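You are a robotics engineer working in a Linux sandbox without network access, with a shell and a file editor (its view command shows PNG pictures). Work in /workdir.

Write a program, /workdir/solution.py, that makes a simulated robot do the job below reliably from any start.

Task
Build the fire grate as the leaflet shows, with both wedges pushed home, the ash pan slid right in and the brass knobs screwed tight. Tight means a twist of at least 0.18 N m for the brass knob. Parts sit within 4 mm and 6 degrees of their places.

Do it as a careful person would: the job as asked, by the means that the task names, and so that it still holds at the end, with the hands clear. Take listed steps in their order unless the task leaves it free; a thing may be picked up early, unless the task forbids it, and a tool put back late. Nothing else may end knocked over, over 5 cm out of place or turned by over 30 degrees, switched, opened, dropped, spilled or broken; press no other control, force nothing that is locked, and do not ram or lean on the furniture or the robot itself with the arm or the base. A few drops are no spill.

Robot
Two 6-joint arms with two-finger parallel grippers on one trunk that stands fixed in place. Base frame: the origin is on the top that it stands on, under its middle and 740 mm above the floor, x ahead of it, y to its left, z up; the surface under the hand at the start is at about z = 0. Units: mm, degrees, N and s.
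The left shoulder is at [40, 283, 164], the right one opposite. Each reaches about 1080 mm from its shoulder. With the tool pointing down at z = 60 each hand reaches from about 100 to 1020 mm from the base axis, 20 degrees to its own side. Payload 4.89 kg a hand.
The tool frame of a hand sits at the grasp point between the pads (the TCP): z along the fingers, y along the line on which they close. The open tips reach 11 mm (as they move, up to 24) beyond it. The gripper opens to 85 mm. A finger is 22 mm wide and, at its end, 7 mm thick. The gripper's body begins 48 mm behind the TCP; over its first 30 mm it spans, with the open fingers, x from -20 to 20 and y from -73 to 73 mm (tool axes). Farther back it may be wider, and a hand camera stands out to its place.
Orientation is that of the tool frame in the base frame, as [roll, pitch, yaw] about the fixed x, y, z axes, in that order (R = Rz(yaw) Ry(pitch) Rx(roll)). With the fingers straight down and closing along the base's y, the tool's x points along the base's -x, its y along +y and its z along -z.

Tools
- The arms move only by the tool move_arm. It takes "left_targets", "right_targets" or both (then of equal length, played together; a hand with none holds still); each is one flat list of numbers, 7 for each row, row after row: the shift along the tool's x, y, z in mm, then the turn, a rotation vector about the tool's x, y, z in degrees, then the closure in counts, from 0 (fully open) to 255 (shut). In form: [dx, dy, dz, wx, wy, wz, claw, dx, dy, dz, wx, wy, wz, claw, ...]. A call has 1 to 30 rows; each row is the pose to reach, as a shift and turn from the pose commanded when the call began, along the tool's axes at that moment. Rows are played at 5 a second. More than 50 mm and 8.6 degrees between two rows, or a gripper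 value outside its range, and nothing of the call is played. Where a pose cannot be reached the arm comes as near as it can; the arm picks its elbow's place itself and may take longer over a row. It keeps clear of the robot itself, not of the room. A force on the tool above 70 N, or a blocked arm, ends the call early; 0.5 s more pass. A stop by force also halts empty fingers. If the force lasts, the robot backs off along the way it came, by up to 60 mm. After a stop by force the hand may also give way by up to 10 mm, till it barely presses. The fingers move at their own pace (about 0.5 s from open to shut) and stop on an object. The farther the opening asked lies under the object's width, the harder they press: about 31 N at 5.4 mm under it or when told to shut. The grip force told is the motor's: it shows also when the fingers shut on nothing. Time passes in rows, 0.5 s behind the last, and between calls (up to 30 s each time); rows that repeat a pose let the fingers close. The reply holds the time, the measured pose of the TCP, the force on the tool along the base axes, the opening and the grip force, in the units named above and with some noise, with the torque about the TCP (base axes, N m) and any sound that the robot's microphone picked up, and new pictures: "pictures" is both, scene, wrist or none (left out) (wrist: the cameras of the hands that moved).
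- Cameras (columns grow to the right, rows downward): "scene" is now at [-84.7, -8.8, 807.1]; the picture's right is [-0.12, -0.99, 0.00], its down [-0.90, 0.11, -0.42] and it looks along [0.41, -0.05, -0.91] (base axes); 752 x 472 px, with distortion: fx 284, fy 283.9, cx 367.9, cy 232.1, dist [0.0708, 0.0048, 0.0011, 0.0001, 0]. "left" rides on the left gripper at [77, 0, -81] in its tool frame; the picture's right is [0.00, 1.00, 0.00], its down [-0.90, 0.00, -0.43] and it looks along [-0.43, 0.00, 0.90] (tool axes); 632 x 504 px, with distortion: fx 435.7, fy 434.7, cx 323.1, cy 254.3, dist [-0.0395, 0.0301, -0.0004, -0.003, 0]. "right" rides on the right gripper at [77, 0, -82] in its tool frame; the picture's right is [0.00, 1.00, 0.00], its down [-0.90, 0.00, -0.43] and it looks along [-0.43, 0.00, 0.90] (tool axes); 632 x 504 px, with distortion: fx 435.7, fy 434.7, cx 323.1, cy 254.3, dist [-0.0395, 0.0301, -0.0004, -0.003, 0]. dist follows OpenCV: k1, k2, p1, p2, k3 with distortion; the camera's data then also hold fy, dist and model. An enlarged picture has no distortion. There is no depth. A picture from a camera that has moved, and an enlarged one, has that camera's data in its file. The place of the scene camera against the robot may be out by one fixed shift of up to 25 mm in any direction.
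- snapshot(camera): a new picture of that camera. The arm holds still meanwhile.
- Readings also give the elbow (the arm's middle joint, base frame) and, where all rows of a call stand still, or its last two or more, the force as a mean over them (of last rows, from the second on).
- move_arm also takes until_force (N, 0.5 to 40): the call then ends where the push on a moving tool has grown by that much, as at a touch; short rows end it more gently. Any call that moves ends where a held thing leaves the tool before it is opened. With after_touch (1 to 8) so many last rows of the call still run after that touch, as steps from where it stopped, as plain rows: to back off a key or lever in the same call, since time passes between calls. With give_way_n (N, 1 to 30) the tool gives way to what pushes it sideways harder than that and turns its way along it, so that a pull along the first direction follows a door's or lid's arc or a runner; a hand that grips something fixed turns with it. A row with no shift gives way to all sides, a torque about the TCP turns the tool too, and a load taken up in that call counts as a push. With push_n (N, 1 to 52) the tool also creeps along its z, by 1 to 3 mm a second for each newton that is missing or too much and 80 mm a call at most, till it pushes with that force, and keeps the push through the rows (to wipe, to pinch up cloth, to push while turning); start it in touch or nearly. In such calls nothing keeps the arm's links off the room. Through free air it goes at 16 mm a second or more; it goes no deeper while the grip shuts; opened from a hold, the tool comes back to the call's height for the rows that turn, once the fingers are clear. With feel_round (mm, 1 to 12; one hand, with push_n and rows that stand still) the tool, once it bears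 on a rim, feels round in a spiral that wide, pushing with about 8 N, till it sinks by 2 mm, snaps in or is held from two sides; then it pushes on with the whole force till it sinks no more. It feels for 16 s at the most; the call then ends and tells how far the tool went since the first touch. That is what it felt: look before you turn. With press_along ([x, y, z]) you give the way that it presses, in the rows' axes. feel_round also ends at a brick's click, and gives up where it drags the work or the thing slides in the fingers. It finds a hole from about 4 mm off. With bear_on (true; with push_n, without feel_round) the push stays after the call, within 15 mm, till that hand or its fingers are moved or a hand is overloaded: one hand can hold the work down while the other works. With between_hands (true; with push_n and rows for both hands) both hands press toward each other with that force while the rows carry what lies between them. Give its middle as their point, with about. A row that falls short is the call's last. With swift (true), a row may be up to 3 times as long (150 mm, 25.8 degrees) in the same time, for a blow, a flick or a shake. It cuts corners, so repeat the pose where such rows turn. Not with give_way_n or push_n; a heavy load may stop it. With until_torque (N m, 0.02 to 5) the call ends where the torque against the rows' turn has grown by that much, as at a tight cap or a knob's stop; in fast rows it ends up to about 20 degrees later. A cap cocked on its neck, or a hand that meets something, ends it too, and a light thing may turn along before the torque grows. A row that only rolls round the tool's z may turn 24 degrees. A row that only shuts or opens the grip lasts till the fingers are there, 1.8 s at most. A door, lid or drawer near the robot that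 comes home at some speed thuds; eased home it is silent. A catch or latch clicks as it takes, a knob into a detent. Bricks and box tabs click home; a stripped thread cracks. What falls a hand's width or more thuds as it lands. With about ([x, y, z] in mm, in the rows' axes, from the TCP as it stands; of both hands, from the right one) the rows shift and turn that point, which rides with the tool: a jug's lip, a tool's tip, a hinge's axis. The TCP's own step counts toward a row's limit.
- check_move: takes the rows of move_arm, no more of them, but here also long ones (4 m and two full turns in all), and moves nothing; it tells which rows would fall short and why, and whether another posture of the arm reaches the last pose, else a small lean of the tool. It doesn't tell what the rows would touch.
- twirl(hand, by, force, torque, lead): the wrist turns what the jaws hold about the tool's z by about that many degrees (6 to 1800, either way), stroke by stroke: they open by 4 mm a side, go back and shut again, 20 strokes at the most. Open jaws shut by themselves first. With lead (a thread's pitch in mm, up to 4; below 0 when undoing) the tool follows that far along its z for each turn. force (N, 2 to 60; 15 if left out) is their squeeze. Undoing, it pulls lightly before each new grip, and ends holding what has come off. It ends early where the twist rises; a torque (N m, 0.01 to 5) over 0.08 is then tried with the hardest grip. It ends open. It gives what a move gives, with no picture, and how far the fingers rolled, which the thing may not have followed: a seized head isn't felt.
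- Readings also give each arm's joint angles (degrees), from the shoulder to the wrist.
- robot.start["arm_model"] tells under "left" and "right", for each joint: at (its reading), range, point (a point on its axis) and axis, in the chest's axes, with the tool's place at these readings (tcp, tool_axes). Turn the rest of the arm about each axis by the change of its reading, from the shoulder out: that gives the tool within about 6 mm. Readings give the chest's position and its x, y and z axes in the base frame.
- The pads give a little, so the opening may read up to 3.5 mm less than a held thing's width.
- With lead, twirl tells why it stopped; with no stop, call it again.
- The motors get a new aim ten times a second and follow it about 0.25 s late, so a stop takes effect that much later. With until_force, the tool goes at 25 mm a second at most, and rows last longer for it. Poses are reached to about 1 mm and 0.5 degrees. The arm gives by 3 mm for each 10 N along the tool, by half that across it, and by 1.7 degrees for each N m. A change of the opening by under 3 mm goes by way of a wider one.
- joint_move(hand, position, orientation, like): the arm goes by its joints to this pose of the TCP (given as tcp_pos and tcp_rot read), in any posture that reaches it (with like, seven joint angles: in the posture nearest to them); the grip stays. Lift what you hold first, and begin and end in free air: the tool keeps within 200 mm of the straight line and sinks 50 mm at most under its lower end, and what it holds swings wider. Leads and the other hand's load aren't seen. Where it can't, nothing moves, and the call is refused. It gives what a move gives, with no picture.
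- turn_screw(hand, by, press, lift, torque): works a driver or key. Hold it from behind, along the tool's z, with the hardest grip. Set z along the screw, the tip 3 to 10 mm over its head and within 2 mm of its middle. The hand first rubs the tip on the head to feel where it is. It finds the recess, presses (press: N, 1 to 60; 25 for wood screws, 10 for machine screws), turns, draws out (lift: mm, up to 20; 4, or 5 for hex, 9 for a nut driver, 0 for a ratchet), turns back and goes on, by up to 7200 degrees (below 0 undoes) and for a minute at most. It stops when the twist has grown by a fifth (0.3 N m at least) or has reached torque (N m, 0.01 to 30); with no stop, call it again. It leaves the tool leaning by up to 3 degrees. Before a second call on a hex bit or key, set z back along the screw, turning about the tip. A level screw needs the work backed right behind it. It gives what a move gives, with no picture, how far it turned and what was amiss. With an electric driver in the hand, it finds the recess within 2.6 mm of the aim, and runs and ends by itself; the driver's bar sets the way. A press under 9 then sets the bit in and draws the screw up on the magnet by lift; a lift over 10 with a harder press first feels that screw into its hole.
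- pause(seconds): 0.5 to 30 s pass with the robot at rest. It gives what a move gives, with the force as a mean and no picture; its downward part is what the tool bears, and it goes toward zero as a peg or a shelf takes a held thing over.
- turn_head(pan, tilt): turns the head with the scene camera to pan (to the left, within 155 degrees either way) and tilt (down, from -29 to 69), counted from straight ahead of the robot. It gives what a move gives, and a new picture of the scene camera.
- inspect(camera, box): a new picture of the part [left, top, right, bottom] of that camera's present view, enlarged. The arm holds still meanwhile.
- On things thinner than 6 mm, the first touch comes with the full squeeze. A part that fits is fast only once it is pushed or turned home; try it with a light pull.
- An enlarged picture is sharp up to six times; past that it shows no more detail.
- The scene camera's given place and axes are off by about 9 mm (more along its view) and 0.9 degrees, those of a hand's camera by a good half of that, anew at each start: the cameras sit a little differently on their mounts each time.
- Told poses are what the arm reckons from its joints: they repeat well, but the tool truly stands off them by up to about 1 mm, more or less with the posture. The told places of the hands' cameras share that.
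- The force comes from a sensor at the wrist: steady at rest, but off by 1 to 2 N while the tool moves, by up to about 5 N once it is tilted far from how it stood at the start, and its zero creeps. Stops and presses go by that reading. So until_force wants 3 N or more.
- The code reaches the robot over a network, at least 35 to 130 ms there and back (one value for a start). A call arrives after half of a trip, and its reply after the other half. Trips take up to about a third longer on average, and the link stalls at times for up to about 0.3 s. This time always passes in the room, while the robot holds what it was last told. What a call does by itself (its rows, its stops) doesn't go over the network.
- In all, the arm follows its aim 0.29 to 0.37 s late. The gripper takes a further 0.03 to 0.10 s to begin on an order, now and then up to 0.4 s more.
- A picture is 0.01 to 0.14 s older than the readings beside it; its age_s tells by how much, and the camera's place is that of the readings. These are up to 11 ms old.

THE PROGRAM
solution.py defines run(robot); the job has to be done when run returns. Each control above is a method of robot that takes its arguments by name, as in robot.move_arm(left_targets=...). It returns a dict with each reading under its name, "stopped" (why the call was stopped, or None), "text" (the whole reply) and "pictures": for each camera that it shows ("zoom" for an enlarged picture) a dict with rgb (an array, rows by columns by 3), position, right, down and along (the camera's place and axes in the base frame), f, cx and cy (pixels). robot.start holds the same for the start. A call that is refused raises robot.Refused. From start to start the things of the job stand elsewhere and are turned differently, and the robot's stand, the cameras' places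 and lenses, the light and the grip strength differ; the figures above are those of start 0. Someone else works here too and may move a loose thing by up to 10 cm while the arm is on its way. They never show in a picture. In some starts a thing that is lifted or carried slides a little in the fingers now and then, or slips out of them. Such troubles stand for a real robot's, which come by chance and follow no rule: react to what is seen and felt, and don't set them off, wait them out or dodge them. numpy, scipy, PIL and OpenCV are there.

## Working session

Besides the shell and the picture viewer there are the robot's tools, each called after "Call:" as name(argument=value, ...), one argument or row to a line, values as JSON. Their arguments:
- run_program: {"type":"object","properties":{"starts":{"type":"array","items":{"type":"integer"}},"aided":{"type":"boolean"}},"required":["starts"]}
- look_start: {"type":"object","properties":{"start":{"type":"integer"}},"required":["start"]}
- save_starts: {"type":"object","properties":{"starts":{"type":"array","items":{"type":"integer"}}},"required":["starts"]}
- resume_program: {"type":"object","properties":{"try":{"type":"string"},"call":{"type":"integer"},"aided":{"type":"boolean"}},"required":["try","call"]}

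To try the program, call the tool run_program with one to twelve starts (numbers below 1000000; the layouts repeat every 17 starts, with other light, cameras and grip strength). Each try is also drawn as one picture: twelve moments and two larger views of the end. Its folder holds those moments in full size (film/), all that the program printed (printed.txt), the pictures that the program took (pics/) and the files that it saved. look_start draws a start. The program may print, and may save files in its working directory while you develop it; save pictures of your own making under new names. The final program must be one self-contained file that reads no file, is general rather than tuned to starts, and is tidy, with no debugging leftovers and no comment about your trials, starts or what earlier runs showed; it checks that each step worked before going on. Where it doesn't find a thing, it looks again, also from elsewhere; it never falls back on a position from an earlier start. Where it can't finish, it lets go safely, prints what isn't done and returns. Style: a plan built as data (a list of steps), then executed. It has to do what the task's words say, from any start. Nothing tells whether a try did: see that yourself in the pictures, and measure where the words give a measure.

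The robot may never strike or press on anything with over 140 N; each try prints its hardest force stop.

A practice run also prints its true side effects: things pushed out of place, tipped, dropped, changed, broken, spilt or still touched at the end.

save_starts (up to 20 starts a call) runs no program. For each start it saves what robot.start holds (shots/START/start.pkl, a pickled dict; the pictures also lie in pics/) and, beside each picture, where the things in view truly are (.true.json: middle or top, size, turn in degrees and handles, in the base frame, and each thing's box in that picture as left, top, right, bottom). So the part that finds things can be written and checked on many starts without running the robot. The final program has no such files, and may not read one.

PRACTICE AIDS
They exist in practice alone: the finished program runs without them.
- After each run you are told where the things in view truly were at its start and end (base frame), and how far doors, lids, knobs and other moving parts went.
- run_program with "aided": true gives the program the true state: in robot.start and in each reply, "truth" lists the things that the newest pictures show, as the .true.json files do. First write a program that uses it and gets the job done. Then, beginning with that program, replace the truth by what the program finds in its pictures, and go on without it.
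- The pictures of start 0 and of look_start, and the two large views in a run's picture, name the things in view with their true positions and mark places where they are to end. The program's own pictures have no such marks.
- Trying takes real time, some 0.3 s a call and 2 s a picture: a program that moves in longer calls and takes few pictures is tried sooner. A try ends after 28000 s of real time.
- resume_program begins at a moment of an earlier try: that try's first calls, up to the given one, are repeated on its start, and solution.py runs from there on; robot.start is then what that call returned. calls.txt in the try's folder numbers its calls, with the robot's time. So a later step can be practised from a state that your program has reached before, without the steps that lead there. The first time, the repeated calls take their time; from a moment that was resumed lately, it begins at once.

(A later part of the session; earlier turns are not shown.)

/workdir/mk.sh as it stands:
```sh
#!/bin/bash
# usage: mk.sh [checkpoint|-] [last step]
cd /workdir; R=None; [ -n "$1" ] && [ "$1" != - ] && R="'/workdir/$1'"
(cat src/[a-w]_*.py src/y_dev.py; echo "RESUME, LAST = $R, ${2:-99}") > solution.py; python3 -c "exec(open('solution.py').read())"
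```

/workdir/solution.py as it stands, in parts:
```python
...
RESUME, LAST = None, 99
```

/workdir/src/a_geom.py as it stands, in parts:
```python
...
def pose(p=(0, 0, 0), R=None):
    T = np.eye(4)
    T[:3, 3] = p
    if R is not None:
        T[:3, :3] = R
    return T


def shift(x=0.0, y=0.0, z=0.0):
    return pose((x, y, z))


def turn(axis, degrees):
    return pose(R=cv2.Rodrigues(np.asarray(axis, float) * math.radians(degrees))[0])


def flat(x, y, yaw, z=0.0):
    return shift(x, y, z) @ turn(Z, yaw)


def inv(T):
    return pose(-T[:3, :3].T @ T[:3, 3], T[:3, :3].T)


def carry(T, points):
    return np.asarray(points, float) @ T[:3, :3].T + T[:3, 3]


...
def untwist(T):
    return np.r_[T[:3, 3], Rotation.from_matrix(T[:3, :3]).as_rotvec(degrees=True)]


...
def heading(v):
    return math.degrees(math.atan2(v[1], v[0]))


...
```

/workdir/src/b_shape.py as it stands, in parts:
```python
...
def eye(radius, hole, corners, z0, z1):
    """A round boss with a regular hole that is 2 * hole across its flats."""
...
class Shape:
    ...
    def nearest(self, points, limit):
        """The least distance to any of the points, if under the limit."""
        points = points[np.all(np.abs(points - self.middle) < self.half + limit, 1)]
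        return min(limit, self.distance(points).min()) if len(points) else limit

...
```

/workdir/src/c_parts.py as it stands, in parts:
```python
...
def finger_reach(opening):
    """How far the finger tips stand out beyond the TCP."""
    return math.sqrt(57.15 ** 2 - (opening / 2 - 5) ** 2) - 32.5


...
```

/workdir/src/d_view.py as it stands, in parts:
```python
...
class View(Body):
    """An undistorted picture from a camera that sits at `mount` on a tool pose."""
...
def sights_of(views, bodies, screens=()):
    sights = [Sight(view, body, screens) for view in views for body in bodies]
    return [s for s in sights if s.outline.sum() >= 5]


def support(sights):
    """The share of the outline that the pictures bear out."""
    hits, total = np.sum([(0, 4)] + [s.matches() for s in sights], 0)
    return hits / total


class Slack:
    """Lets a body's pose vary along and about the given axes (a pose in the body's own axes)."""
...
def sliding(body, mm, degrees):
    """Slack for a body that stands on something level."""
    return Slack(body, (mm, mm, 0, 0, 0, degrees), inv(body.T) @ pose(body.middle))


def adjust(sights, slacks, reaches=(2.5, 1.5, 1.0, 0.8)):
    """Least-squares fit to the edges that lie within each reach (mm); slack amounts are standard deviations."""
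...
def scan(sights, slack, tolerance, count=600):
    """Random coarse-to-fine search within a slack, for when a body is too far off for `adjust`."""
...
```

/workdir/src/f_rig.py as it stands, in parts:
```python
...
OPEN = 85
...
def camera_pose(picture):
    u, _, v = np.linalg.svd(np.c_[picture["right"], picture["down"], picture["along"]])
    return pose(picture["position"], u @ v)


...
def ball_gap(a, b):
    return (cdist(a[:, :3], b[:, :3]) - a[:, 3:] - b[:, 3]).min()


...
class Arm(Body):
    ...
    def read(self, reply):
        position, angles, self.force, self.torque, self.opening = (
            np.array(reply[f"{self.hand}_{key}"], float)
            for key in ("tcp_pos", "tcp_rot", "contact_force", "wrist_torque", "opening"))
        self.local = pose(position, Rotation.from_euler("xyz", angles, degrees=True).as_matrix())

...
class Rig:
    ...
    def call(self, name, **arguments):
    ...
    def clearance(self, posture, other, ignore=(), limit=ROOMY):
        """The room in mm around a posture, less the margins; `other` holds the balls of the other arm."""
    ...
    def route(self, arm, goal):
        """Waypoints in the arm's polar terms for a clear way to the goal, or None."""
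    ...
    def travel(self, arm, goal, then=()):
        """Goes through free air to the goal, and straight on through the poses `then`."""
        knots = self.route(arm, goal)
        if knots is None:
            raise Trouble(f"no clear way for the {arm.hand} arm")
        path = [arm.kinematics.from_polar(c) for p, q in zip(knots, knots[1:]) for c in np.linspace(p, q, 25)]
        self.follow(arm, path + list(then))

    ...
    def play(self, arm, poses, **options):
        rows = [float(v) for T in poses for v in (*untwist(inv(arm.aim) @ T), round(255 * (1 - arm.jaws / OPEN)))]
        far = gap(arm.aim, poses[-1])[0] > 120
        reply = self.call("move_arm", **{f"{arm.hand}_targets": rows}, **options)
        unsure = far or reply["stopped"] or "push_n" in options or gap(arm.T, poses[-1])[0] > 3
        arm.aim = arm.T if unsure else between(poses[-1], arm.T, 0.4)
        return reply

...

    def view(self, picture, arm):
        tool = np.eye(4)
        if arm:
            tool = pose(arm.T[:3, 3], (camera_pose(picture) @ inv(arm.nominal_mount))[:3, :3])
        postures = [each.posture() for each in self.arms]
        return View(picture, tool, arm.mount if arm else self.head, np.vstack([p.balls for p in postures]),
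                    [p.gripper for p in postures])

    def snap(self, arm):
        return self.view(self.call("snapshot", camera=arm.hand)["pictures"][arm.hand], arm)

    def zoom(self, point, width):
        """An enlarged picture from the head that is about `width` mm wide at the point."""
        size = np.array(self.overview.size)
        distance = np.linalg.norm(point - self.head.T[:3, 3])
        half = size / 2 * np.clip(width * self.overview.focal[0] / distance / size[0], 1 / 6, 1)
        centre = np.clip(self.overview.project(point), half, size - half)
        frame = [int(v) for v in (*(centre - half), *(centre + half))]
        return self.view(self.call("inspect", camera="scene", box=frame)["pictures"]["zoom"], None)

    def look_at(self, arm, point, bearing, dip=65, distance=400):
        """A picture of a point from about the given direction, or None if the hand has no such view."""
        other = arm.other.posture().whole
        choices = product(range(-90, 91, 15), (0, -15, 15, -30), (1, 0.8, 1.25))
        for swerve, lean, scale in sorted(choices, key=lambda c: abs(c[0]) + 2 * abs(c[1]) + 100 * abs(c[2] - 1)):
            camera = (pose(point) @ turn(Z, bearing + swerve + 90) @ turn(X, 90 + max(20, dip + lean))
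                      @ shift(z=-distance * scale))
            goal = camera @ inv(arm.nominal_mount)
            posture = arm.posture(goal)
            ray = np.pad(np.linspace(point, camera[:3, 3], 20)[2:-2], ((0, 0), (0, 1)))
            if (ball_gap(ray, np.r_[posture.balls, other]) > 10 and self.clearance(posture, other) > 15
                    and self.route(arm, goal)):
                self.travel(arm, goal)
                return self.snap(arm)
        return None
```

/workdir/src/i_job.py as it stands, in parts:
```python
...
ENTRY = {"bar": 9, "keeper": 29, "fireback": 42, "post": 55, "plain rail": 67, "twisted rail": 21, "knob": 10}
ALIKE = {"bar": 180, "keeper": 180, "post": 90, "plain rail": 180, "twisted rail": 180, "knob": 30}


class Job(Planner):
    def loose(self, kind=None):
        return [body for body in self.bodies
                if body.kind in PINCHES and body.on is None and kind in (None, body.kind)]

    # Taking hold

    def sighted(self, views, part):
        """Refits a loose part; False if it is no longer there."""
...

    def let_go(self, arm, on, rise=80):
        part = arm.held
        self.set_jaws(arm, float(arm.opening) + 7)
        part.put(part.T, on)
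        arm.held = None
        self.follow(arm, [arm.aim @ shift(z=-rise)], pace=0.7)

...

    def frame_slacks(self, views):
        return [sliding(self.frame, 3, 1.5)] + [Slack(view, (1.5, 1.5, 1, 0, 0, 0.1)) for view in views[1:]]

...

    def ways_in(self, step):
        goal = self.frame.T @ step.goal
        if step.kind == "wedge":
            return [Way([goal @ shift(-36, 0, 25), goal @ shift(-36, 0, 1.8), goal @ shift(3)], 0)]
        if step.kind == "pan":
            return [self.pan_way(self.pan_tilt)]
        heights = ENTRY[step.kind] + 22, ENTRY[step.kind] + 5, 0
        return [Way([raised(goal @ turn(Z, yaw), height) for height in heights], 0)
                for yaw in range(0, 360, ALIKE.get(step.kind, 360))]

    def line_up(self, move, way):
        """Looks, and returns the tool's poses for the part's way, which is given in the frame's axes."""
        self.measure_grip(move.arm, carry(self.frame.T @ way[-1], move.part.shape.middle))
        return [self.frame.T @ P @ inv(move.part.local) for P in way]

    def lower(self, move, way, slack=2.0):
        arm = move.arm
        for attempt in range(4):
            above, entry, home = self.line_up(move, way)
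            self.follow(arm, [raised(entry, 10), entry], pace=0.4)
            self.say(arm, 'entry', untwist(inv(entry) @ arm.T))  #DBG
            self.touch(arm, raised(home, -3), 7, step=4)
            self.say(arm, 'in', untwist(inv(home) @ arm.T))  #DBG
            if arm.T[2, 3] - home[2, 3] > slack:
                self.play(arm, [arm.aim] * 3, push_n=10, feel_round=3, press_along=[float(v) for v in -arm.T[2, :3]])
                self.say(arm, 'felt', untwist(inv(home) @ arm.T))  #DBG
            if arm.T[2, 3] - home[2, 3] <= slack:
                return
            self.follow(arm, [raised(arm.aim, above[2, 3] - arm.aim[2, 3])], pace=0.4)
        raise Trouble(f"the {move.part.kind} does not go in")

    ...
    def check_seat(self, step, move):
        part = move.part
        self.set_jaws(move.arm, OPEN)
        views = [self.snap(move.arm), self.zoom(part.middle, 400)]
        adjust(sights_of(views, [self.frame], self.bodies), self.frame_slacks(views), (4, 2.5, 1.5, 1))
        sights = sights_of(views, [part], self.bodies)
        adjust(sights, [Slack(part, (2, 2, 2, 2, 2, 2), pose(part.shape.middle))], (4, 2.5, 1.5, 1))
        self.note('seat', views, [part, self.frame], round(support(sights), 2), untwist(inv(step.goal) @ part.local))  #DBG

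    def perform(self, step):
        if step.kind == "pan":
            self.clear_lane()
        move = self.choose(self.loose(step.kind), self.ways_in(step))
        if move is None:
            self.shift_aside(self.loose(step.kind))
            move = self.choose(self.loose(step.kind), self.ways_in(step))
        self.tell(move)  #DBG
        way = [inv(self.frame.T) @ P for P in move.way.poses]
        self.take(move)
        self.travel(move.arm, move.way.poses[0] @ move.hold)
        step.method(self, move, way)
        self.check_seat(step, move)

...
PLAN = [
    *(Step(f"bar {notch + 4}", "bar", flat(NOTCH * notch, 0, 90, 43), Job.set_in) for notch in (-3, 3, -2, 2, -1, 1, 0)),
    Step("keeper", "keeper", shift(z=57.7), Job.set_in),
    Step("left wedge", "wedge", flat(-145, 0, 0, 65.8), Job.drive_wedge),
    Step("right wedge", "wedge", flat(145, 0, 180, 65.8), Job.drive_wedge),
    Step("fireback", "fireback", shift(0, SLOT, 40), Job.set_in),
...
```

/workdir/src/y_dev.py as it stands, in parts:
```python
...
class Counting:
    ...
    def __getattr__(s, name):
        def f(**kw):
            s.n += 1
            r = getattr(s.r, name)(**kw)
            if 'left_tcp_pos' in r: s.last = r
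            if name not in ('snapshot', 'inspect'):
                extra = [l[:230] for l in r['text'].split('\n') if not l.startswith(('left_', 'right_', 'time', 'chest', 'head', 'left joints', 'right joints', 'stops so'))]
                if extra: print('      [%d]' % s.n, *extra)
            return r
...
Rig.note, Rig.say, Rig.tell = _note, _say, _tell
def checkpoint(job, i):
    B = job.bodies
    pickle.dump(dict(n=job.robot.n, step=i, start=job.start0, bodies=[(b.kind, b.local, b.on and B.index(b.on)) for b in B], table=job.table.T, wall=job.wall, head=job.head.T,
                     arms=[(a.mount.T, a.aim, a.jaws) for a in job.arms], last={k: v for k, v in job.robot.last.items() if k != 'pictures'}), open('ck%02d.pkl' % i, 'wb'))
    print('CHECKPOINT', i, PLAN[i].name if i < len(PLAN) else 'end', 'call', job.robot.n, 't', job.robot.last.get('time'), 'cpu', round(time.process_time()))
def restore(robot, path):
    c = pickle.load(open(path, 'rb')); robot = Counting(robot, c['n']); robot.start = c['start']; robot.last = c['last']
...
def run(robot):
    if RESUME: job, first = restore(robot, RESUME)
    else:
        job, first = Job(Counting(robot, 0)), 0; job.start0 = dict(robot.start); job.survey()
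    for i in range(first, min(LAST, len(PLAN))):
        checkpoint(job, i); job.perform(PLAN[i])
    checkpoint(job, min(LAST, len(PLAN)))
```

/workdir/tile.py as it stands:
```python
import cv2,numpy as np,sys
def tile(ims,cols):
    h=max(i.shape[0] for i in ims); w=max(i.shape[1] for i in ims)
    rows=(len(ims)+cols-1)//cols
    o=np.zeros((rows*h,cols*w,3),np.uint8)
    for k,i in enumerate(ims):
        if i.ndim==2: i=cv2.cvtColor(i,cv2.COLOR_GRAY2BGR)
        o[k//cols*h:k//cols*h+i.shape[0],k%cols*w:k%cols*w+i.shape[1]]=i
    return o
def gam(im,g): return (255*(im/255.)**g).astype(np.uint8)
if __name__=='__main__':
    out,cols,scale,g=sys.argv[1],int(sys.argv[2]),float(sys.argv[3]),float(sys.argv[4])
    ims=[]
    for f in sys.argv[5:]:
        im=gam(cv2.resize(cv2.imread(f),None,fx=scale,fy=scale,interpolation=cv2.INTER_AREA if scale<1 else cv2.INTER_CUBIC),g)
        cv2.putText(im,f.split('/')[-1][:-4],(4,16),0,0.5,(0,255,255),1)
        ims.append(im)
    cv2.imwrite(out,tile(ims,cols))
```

View /workdir/runs/009_start1/film.png

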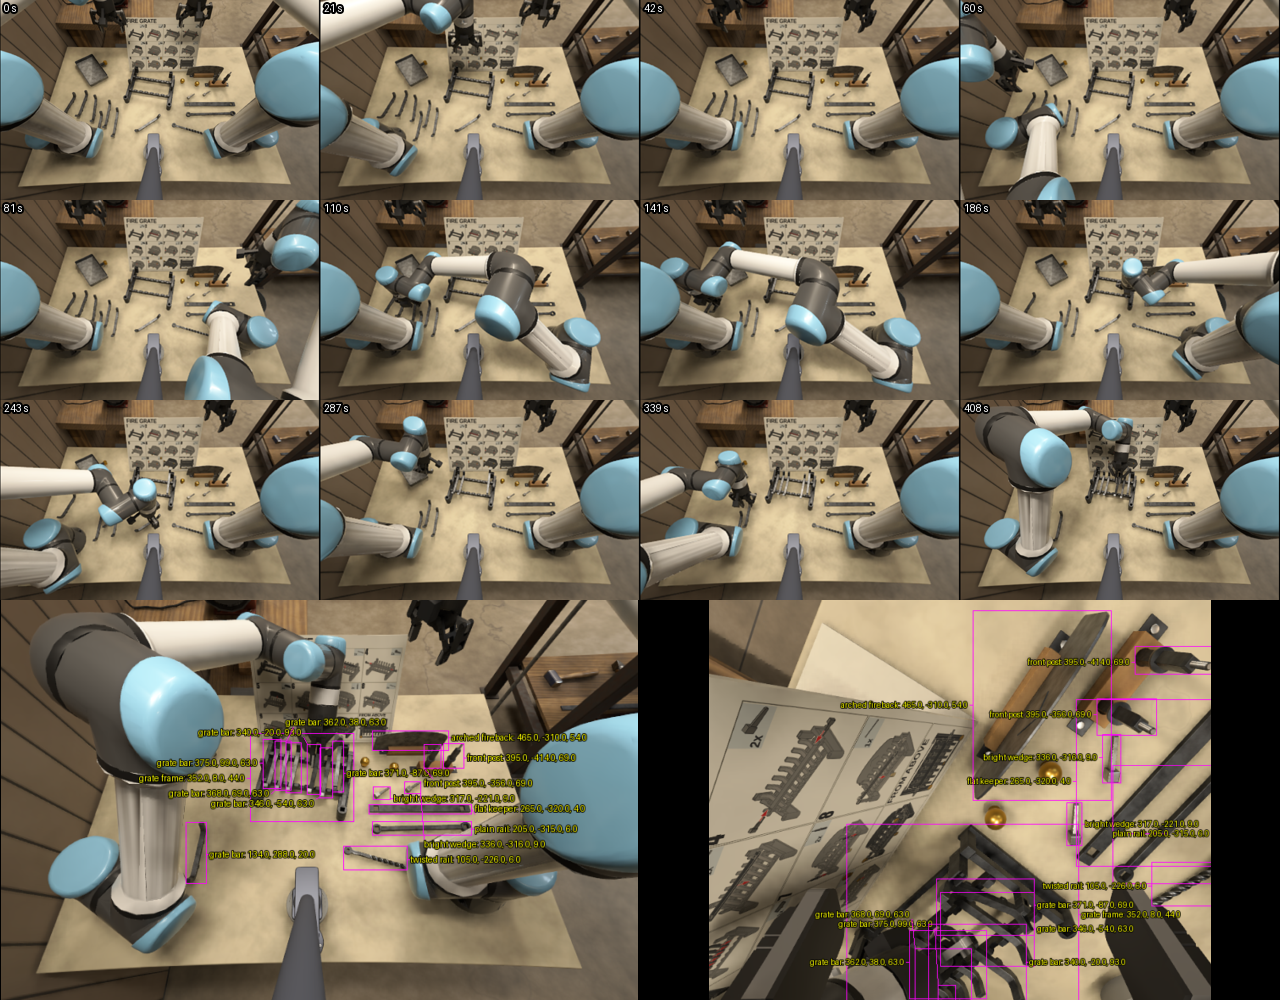

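```bash
cd /workdir/runs/009_start1; python3 ../../tile.py ../../v/a.jpg 1 1 1 o0060_grip.jpg o0076_grip.jpg o0082_grip.jpg; python3 ../../tile.py ../../v/b.jpg 1 1 1 o0164_grip.jpg o0170_grip.jpg o0182_grip.jpg
```

```text
(no output)
```

View /workdir/v/a.jpg

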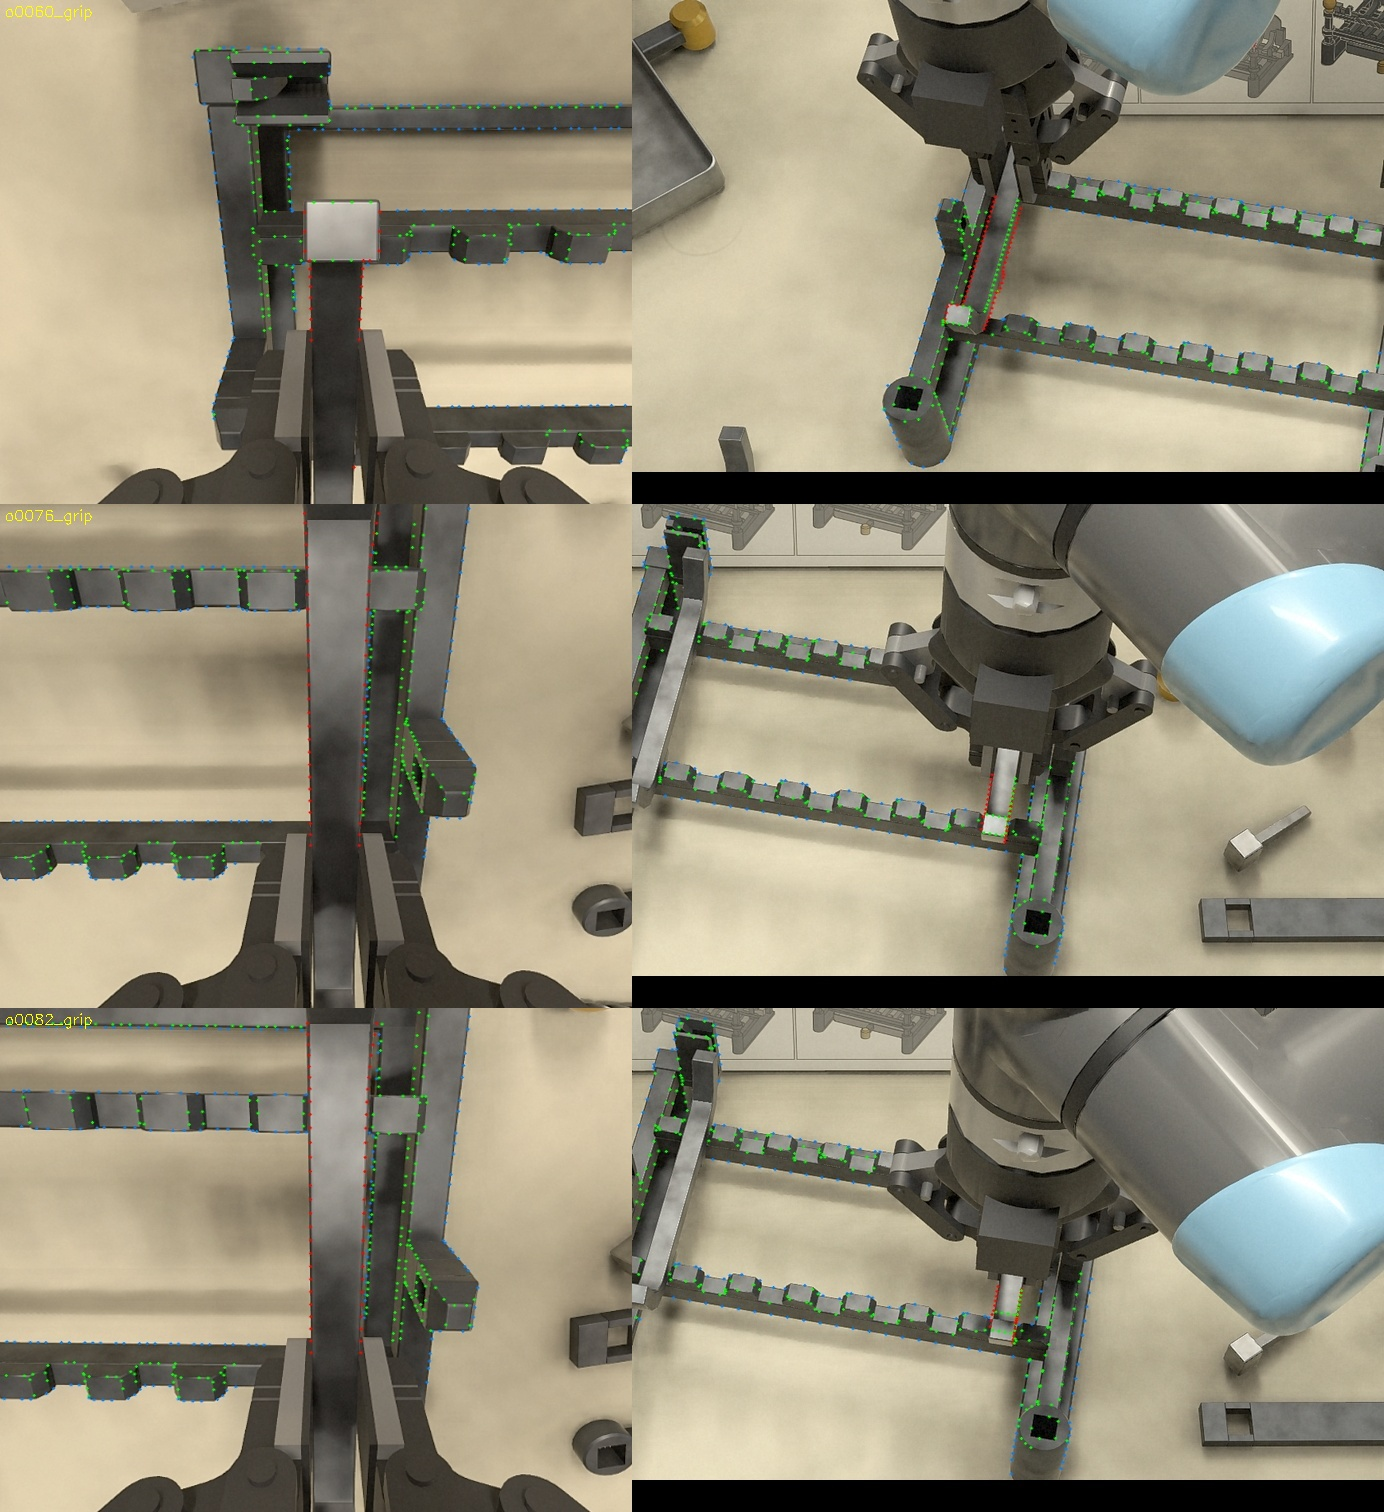

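View /workdir/v/b.jpg

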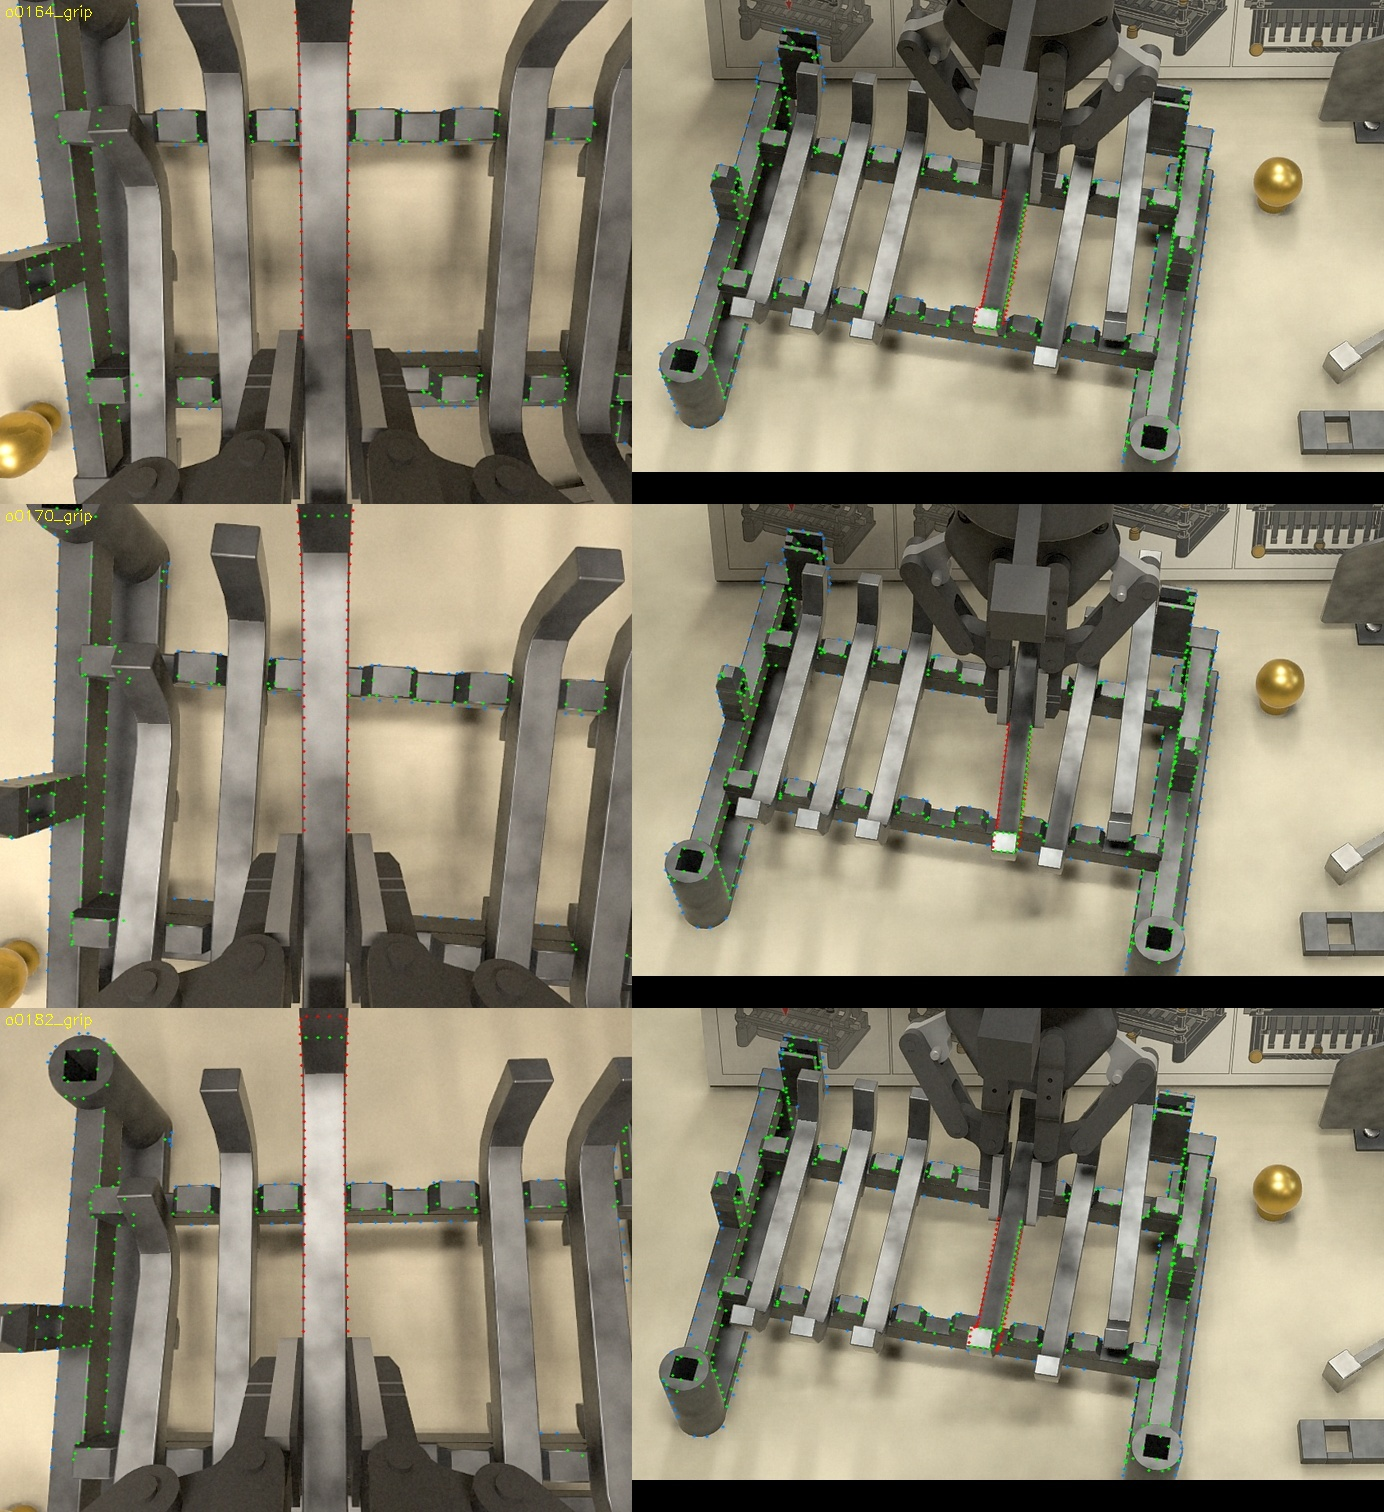

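```bash
cd /workdir; python3 - <<'EOF'
import re
p='src/f_rig.py'; s=open(p).read()
i=s.index("    def view(self, picture, arm):")
s=s[:i]+'''    def view(self, picture, arm):
        tool = np.eye(4)
        if arm:
            tool = pose(arm.T[:3, 3], (camera_pose(picture) @ inv(arm.nominal_mount))[:3, :3])
        postures = [each.posture() for each in self.arms]
        return View(picture, tool, arm.mount if arm else self.head, np.vstack([p.balls for p in postures]),
                    [p.gripper for p in postures])

    def snap(self, arm):
        return self.view(self.call("snapshot", camera=arm.hand)["pictures"][arm.hand], arm)

    def zoom(self, point, width, arm=None):
        """An enlarged picture, from the head or a hand, that is about `width` mm wide at the point."""
        camera, T = (arm.hand, arm.T @ arm.mount.T) if arm else ("scene", self.head.T)
        lens = self.robot.start["pictures"][camera]
        size, local = np.array(lens["rgb"].shape[1::-1]), carry(inv(T), point)
        half = size / 2 * np.clip(width * lens["f"] / np.linalg.norm(local) / size[0], 1 / 6, 1)
        centre = np.clip(lens["f"] * local[:2] / local[2] + (lens["cx"], lens["cy"]), half, size - half)
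        frame = [int(v) for v in (*(centre - half), *(centre + half))]
        return self.view(self.call("inspect", camera=camera, box=frame)["pictures"]["zoom"], arm)

    def aim_camera(self, arm, point, bearings, dip, distance, postures=()):
        """Points a hand's camera at a point along about one of the bearings, clear of the other arm's postures."""
        present = arm.other.posture()
        other = np.vstack([p.whole for p in (present, *postures)])
        screens = [body for body in self.bodies if body.kind in ("mast", "leaflet")]
        choices = sorted(product(range(-90, 91, 15), (0, -15, 15, -30), (1, 0.8, 1.25), bearings),
                         key=lambda c: abs(c[0]) + 2 * abs(c[1]) + 100 * abs(c[2] - 1))
        for swerve, lean, scale, bearing in choices:
            camera = (pose(point) @ turn(Z, bearing + swerve + 90) @ turn(X, 90 + max(20, dip + lean))
                      @ shift(z=-distance * scale))
            goal = camera @ inv(arm.nominal_mount)
            posture = arm.posture(goal)
            ray = np.pad(np.linspace(point, camera[:3, 3], 20)[2:-2], ((0, 0), (0, 1)))
            if (ball_gap(ray, np.r_[posture.balls, present.balls]) > 10 and self.clearance(posture, other) > 15
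                    and all(body.shape.nearest(carry(inv(body.T), ray[:, :3]), 10) >= 10 for body in screens)
                    and self.route(arm, goal)):
                self.travel(arm, goal)
                return True
        return False

    def look_at(self, arm, point, bearing, dip=65, distance=400):
        """A picture of a point from about the given direction, or None if the hand has no such view."""
        return self.snap(arm) if self.aim_camera(arm, point, [bearing], dip, distance) else None
'''
open(p,'w').write(s)

p='src/i_job.py'; s=open(p).read()
a=s.index("    def frame_slacks(self, views):"); b=s.index("    def ways_in(self, step):")
s=s[:a]+'''    def bring_over(self, move):
        """Carries the part to the start of its way, and has the free hand watch it from the side."""
        arm, tools = move.arm, [P @ move.hold for P in move.way.poses]
        self.travel(arm, tools[0])
        postures = [arm.posture(T) for T in (*tools, tools[-1] @ shift(z=-RETREAT))]
        across = heading(tools[0][:3, 1])
        point = (move.part.middle + carry(move.way.poses[-1], move.part.shape.middle)) / 2
        arm.other.jaws = OPEN
        self.watched = self.aim_camera(arm.other, point, (across, across + 180), 35,
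                                       280 + move.part.shape.radius / 2, postures)

    def close_views(self, arm, part):
        """Pictures of a part over or on the frame, with the frame fitted to them."""
        width = 220 + 1.6 * part.shape.radius
        views = [self.snap(arm), self.zoom(part.middle, width)]
        views += [self.zoom(part.middle, width, arm.other)] if self.watched else []
        F = self.frame.T  #DBG
        self.frame.local = flat(*self.frame.T[:2, 3], heading(self.frame.T[:3, 0]))
        scan(sights_of(views, [self.frame], self.bodies), sliding(self.frame, 8, 3), 2)
        slacks = [Slack(self.frame, (3, 3, 0.7, 0.1, 0.1, 1.5))]
        slacks += [Slack(view, (1.5, 1.5, 1.5, 0.05, 0.05, 0.1)) for view in views[1:]]
        adjust(sights_of(views, [self.frame], self.bodies), slacks)
        print('     frame', untwist(inv(F) @ self.frame.T), [round(float(support(sights_of([v], [self.frame], self.bodies))), 2) for v in views], *[untwist(v.local)[:3] for v in views[1:]])  #DBG
        return views

    def measure_grip(self, arm):
        """Measures how the held part sits in the fingers."""
        part = arm.held
        views = self.close_views(arm, part)
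        pads = inv(part.local) @ shift(z=finger_reach(arm.opening) - 6)
        before, fits = part.local, []
        for slipped in (False, True):
            if slipped:
                part.local = before
                scan(sights_of(views, [part], self.bodies), Slack(part, (12, 0, 10, 0, 20, 0), pads), 2.5, 2500)
            sights = sights_of(views, [part], self.bodies)
            adjust(sights, [Slack(part, (1, 0.5, 1, 0.5, 2, 0.5), pads)])
            fits.append((support(sights) - 0.05 * slipped, slipped, part.local))
        share, _, part.local = max(fits)
        self.note('grip', views, [part, self.frame], [round(float(f[0]), 2) for f in fits], untwist(inv(pads) @ inv(before) @ part.local @ pads))  #DBG

'''+s[b:]
s=s.replace("self.measure_grip(move.arm, carry(self.frame.T @ way[-1], move.part.shape.middle))","self.measure_grip(move.arm)")
s=s.replace("""            if arm.T[2, 3] - home[2, 3] > slack:
                self.play(arm, [arm.aim] * 3, push_n=10""","""            if arm.T[2, 3] - home[2, 3] > slack and attempt > 1:
                self.play(arm, [arm.aim] * 3, push_n=10""")
s=s.replace("""        views = [self.snap(move.arm), self.zoom(part.middle, 400)]
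        adjust(sights_of(views, [self.frame], self.bodies), self.frame_slacks(views), (4, 2.5, 1.5, 1))
""","""        views = self.close_views(move.arm, part)
""")
s=s.replace("        self.travel(move.arm, move.way.poses[0] @ move.hold)\n","        self.bring_over(move)\n")
s=s.replace("def let_go(self, arm, on, rise=80):","def let_go(self, arm, on):").replace("shift(z=-rise)","shift(z=-RETREAT)")
s=s.replace("class Job(Planner):","RETREAT = 80\n\n\nclass Job(Planner):").replace('"knob": 30}\n\n\nRETREAT','"knob": 30}\nRETREAT')
open(p,'w').write(s)
p='src/y_dev.py'; s=open(p).read()
s=s.replace("if extra: print('      [%d]' % s.n, *extra)","if extra: print('      [%d]' % s.n, *[e.replace('the force on the tool changed by as much as was asked; the commanded pose now lies on the row\\'s line, as far along as the tool got', 'touch') for e in extra])")
s=s.replace("""        checkpoint(job, i); job.perform(PLAN[i])
    checkpoint(job, min(LAST, len(PLAN)))""","""        checkpoint(job, i)
        try: job.perform(PLAN[i])
        except Exception: print(traceback.format_exc()); break
    else: checkpoint(job, min(LAST, len(PLAN)))
    print((' ' * 100 + '\\n') * 40)""")
open(p,'w').write(s)
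EOF
./mk.sh -
```

```text
(no output)
```

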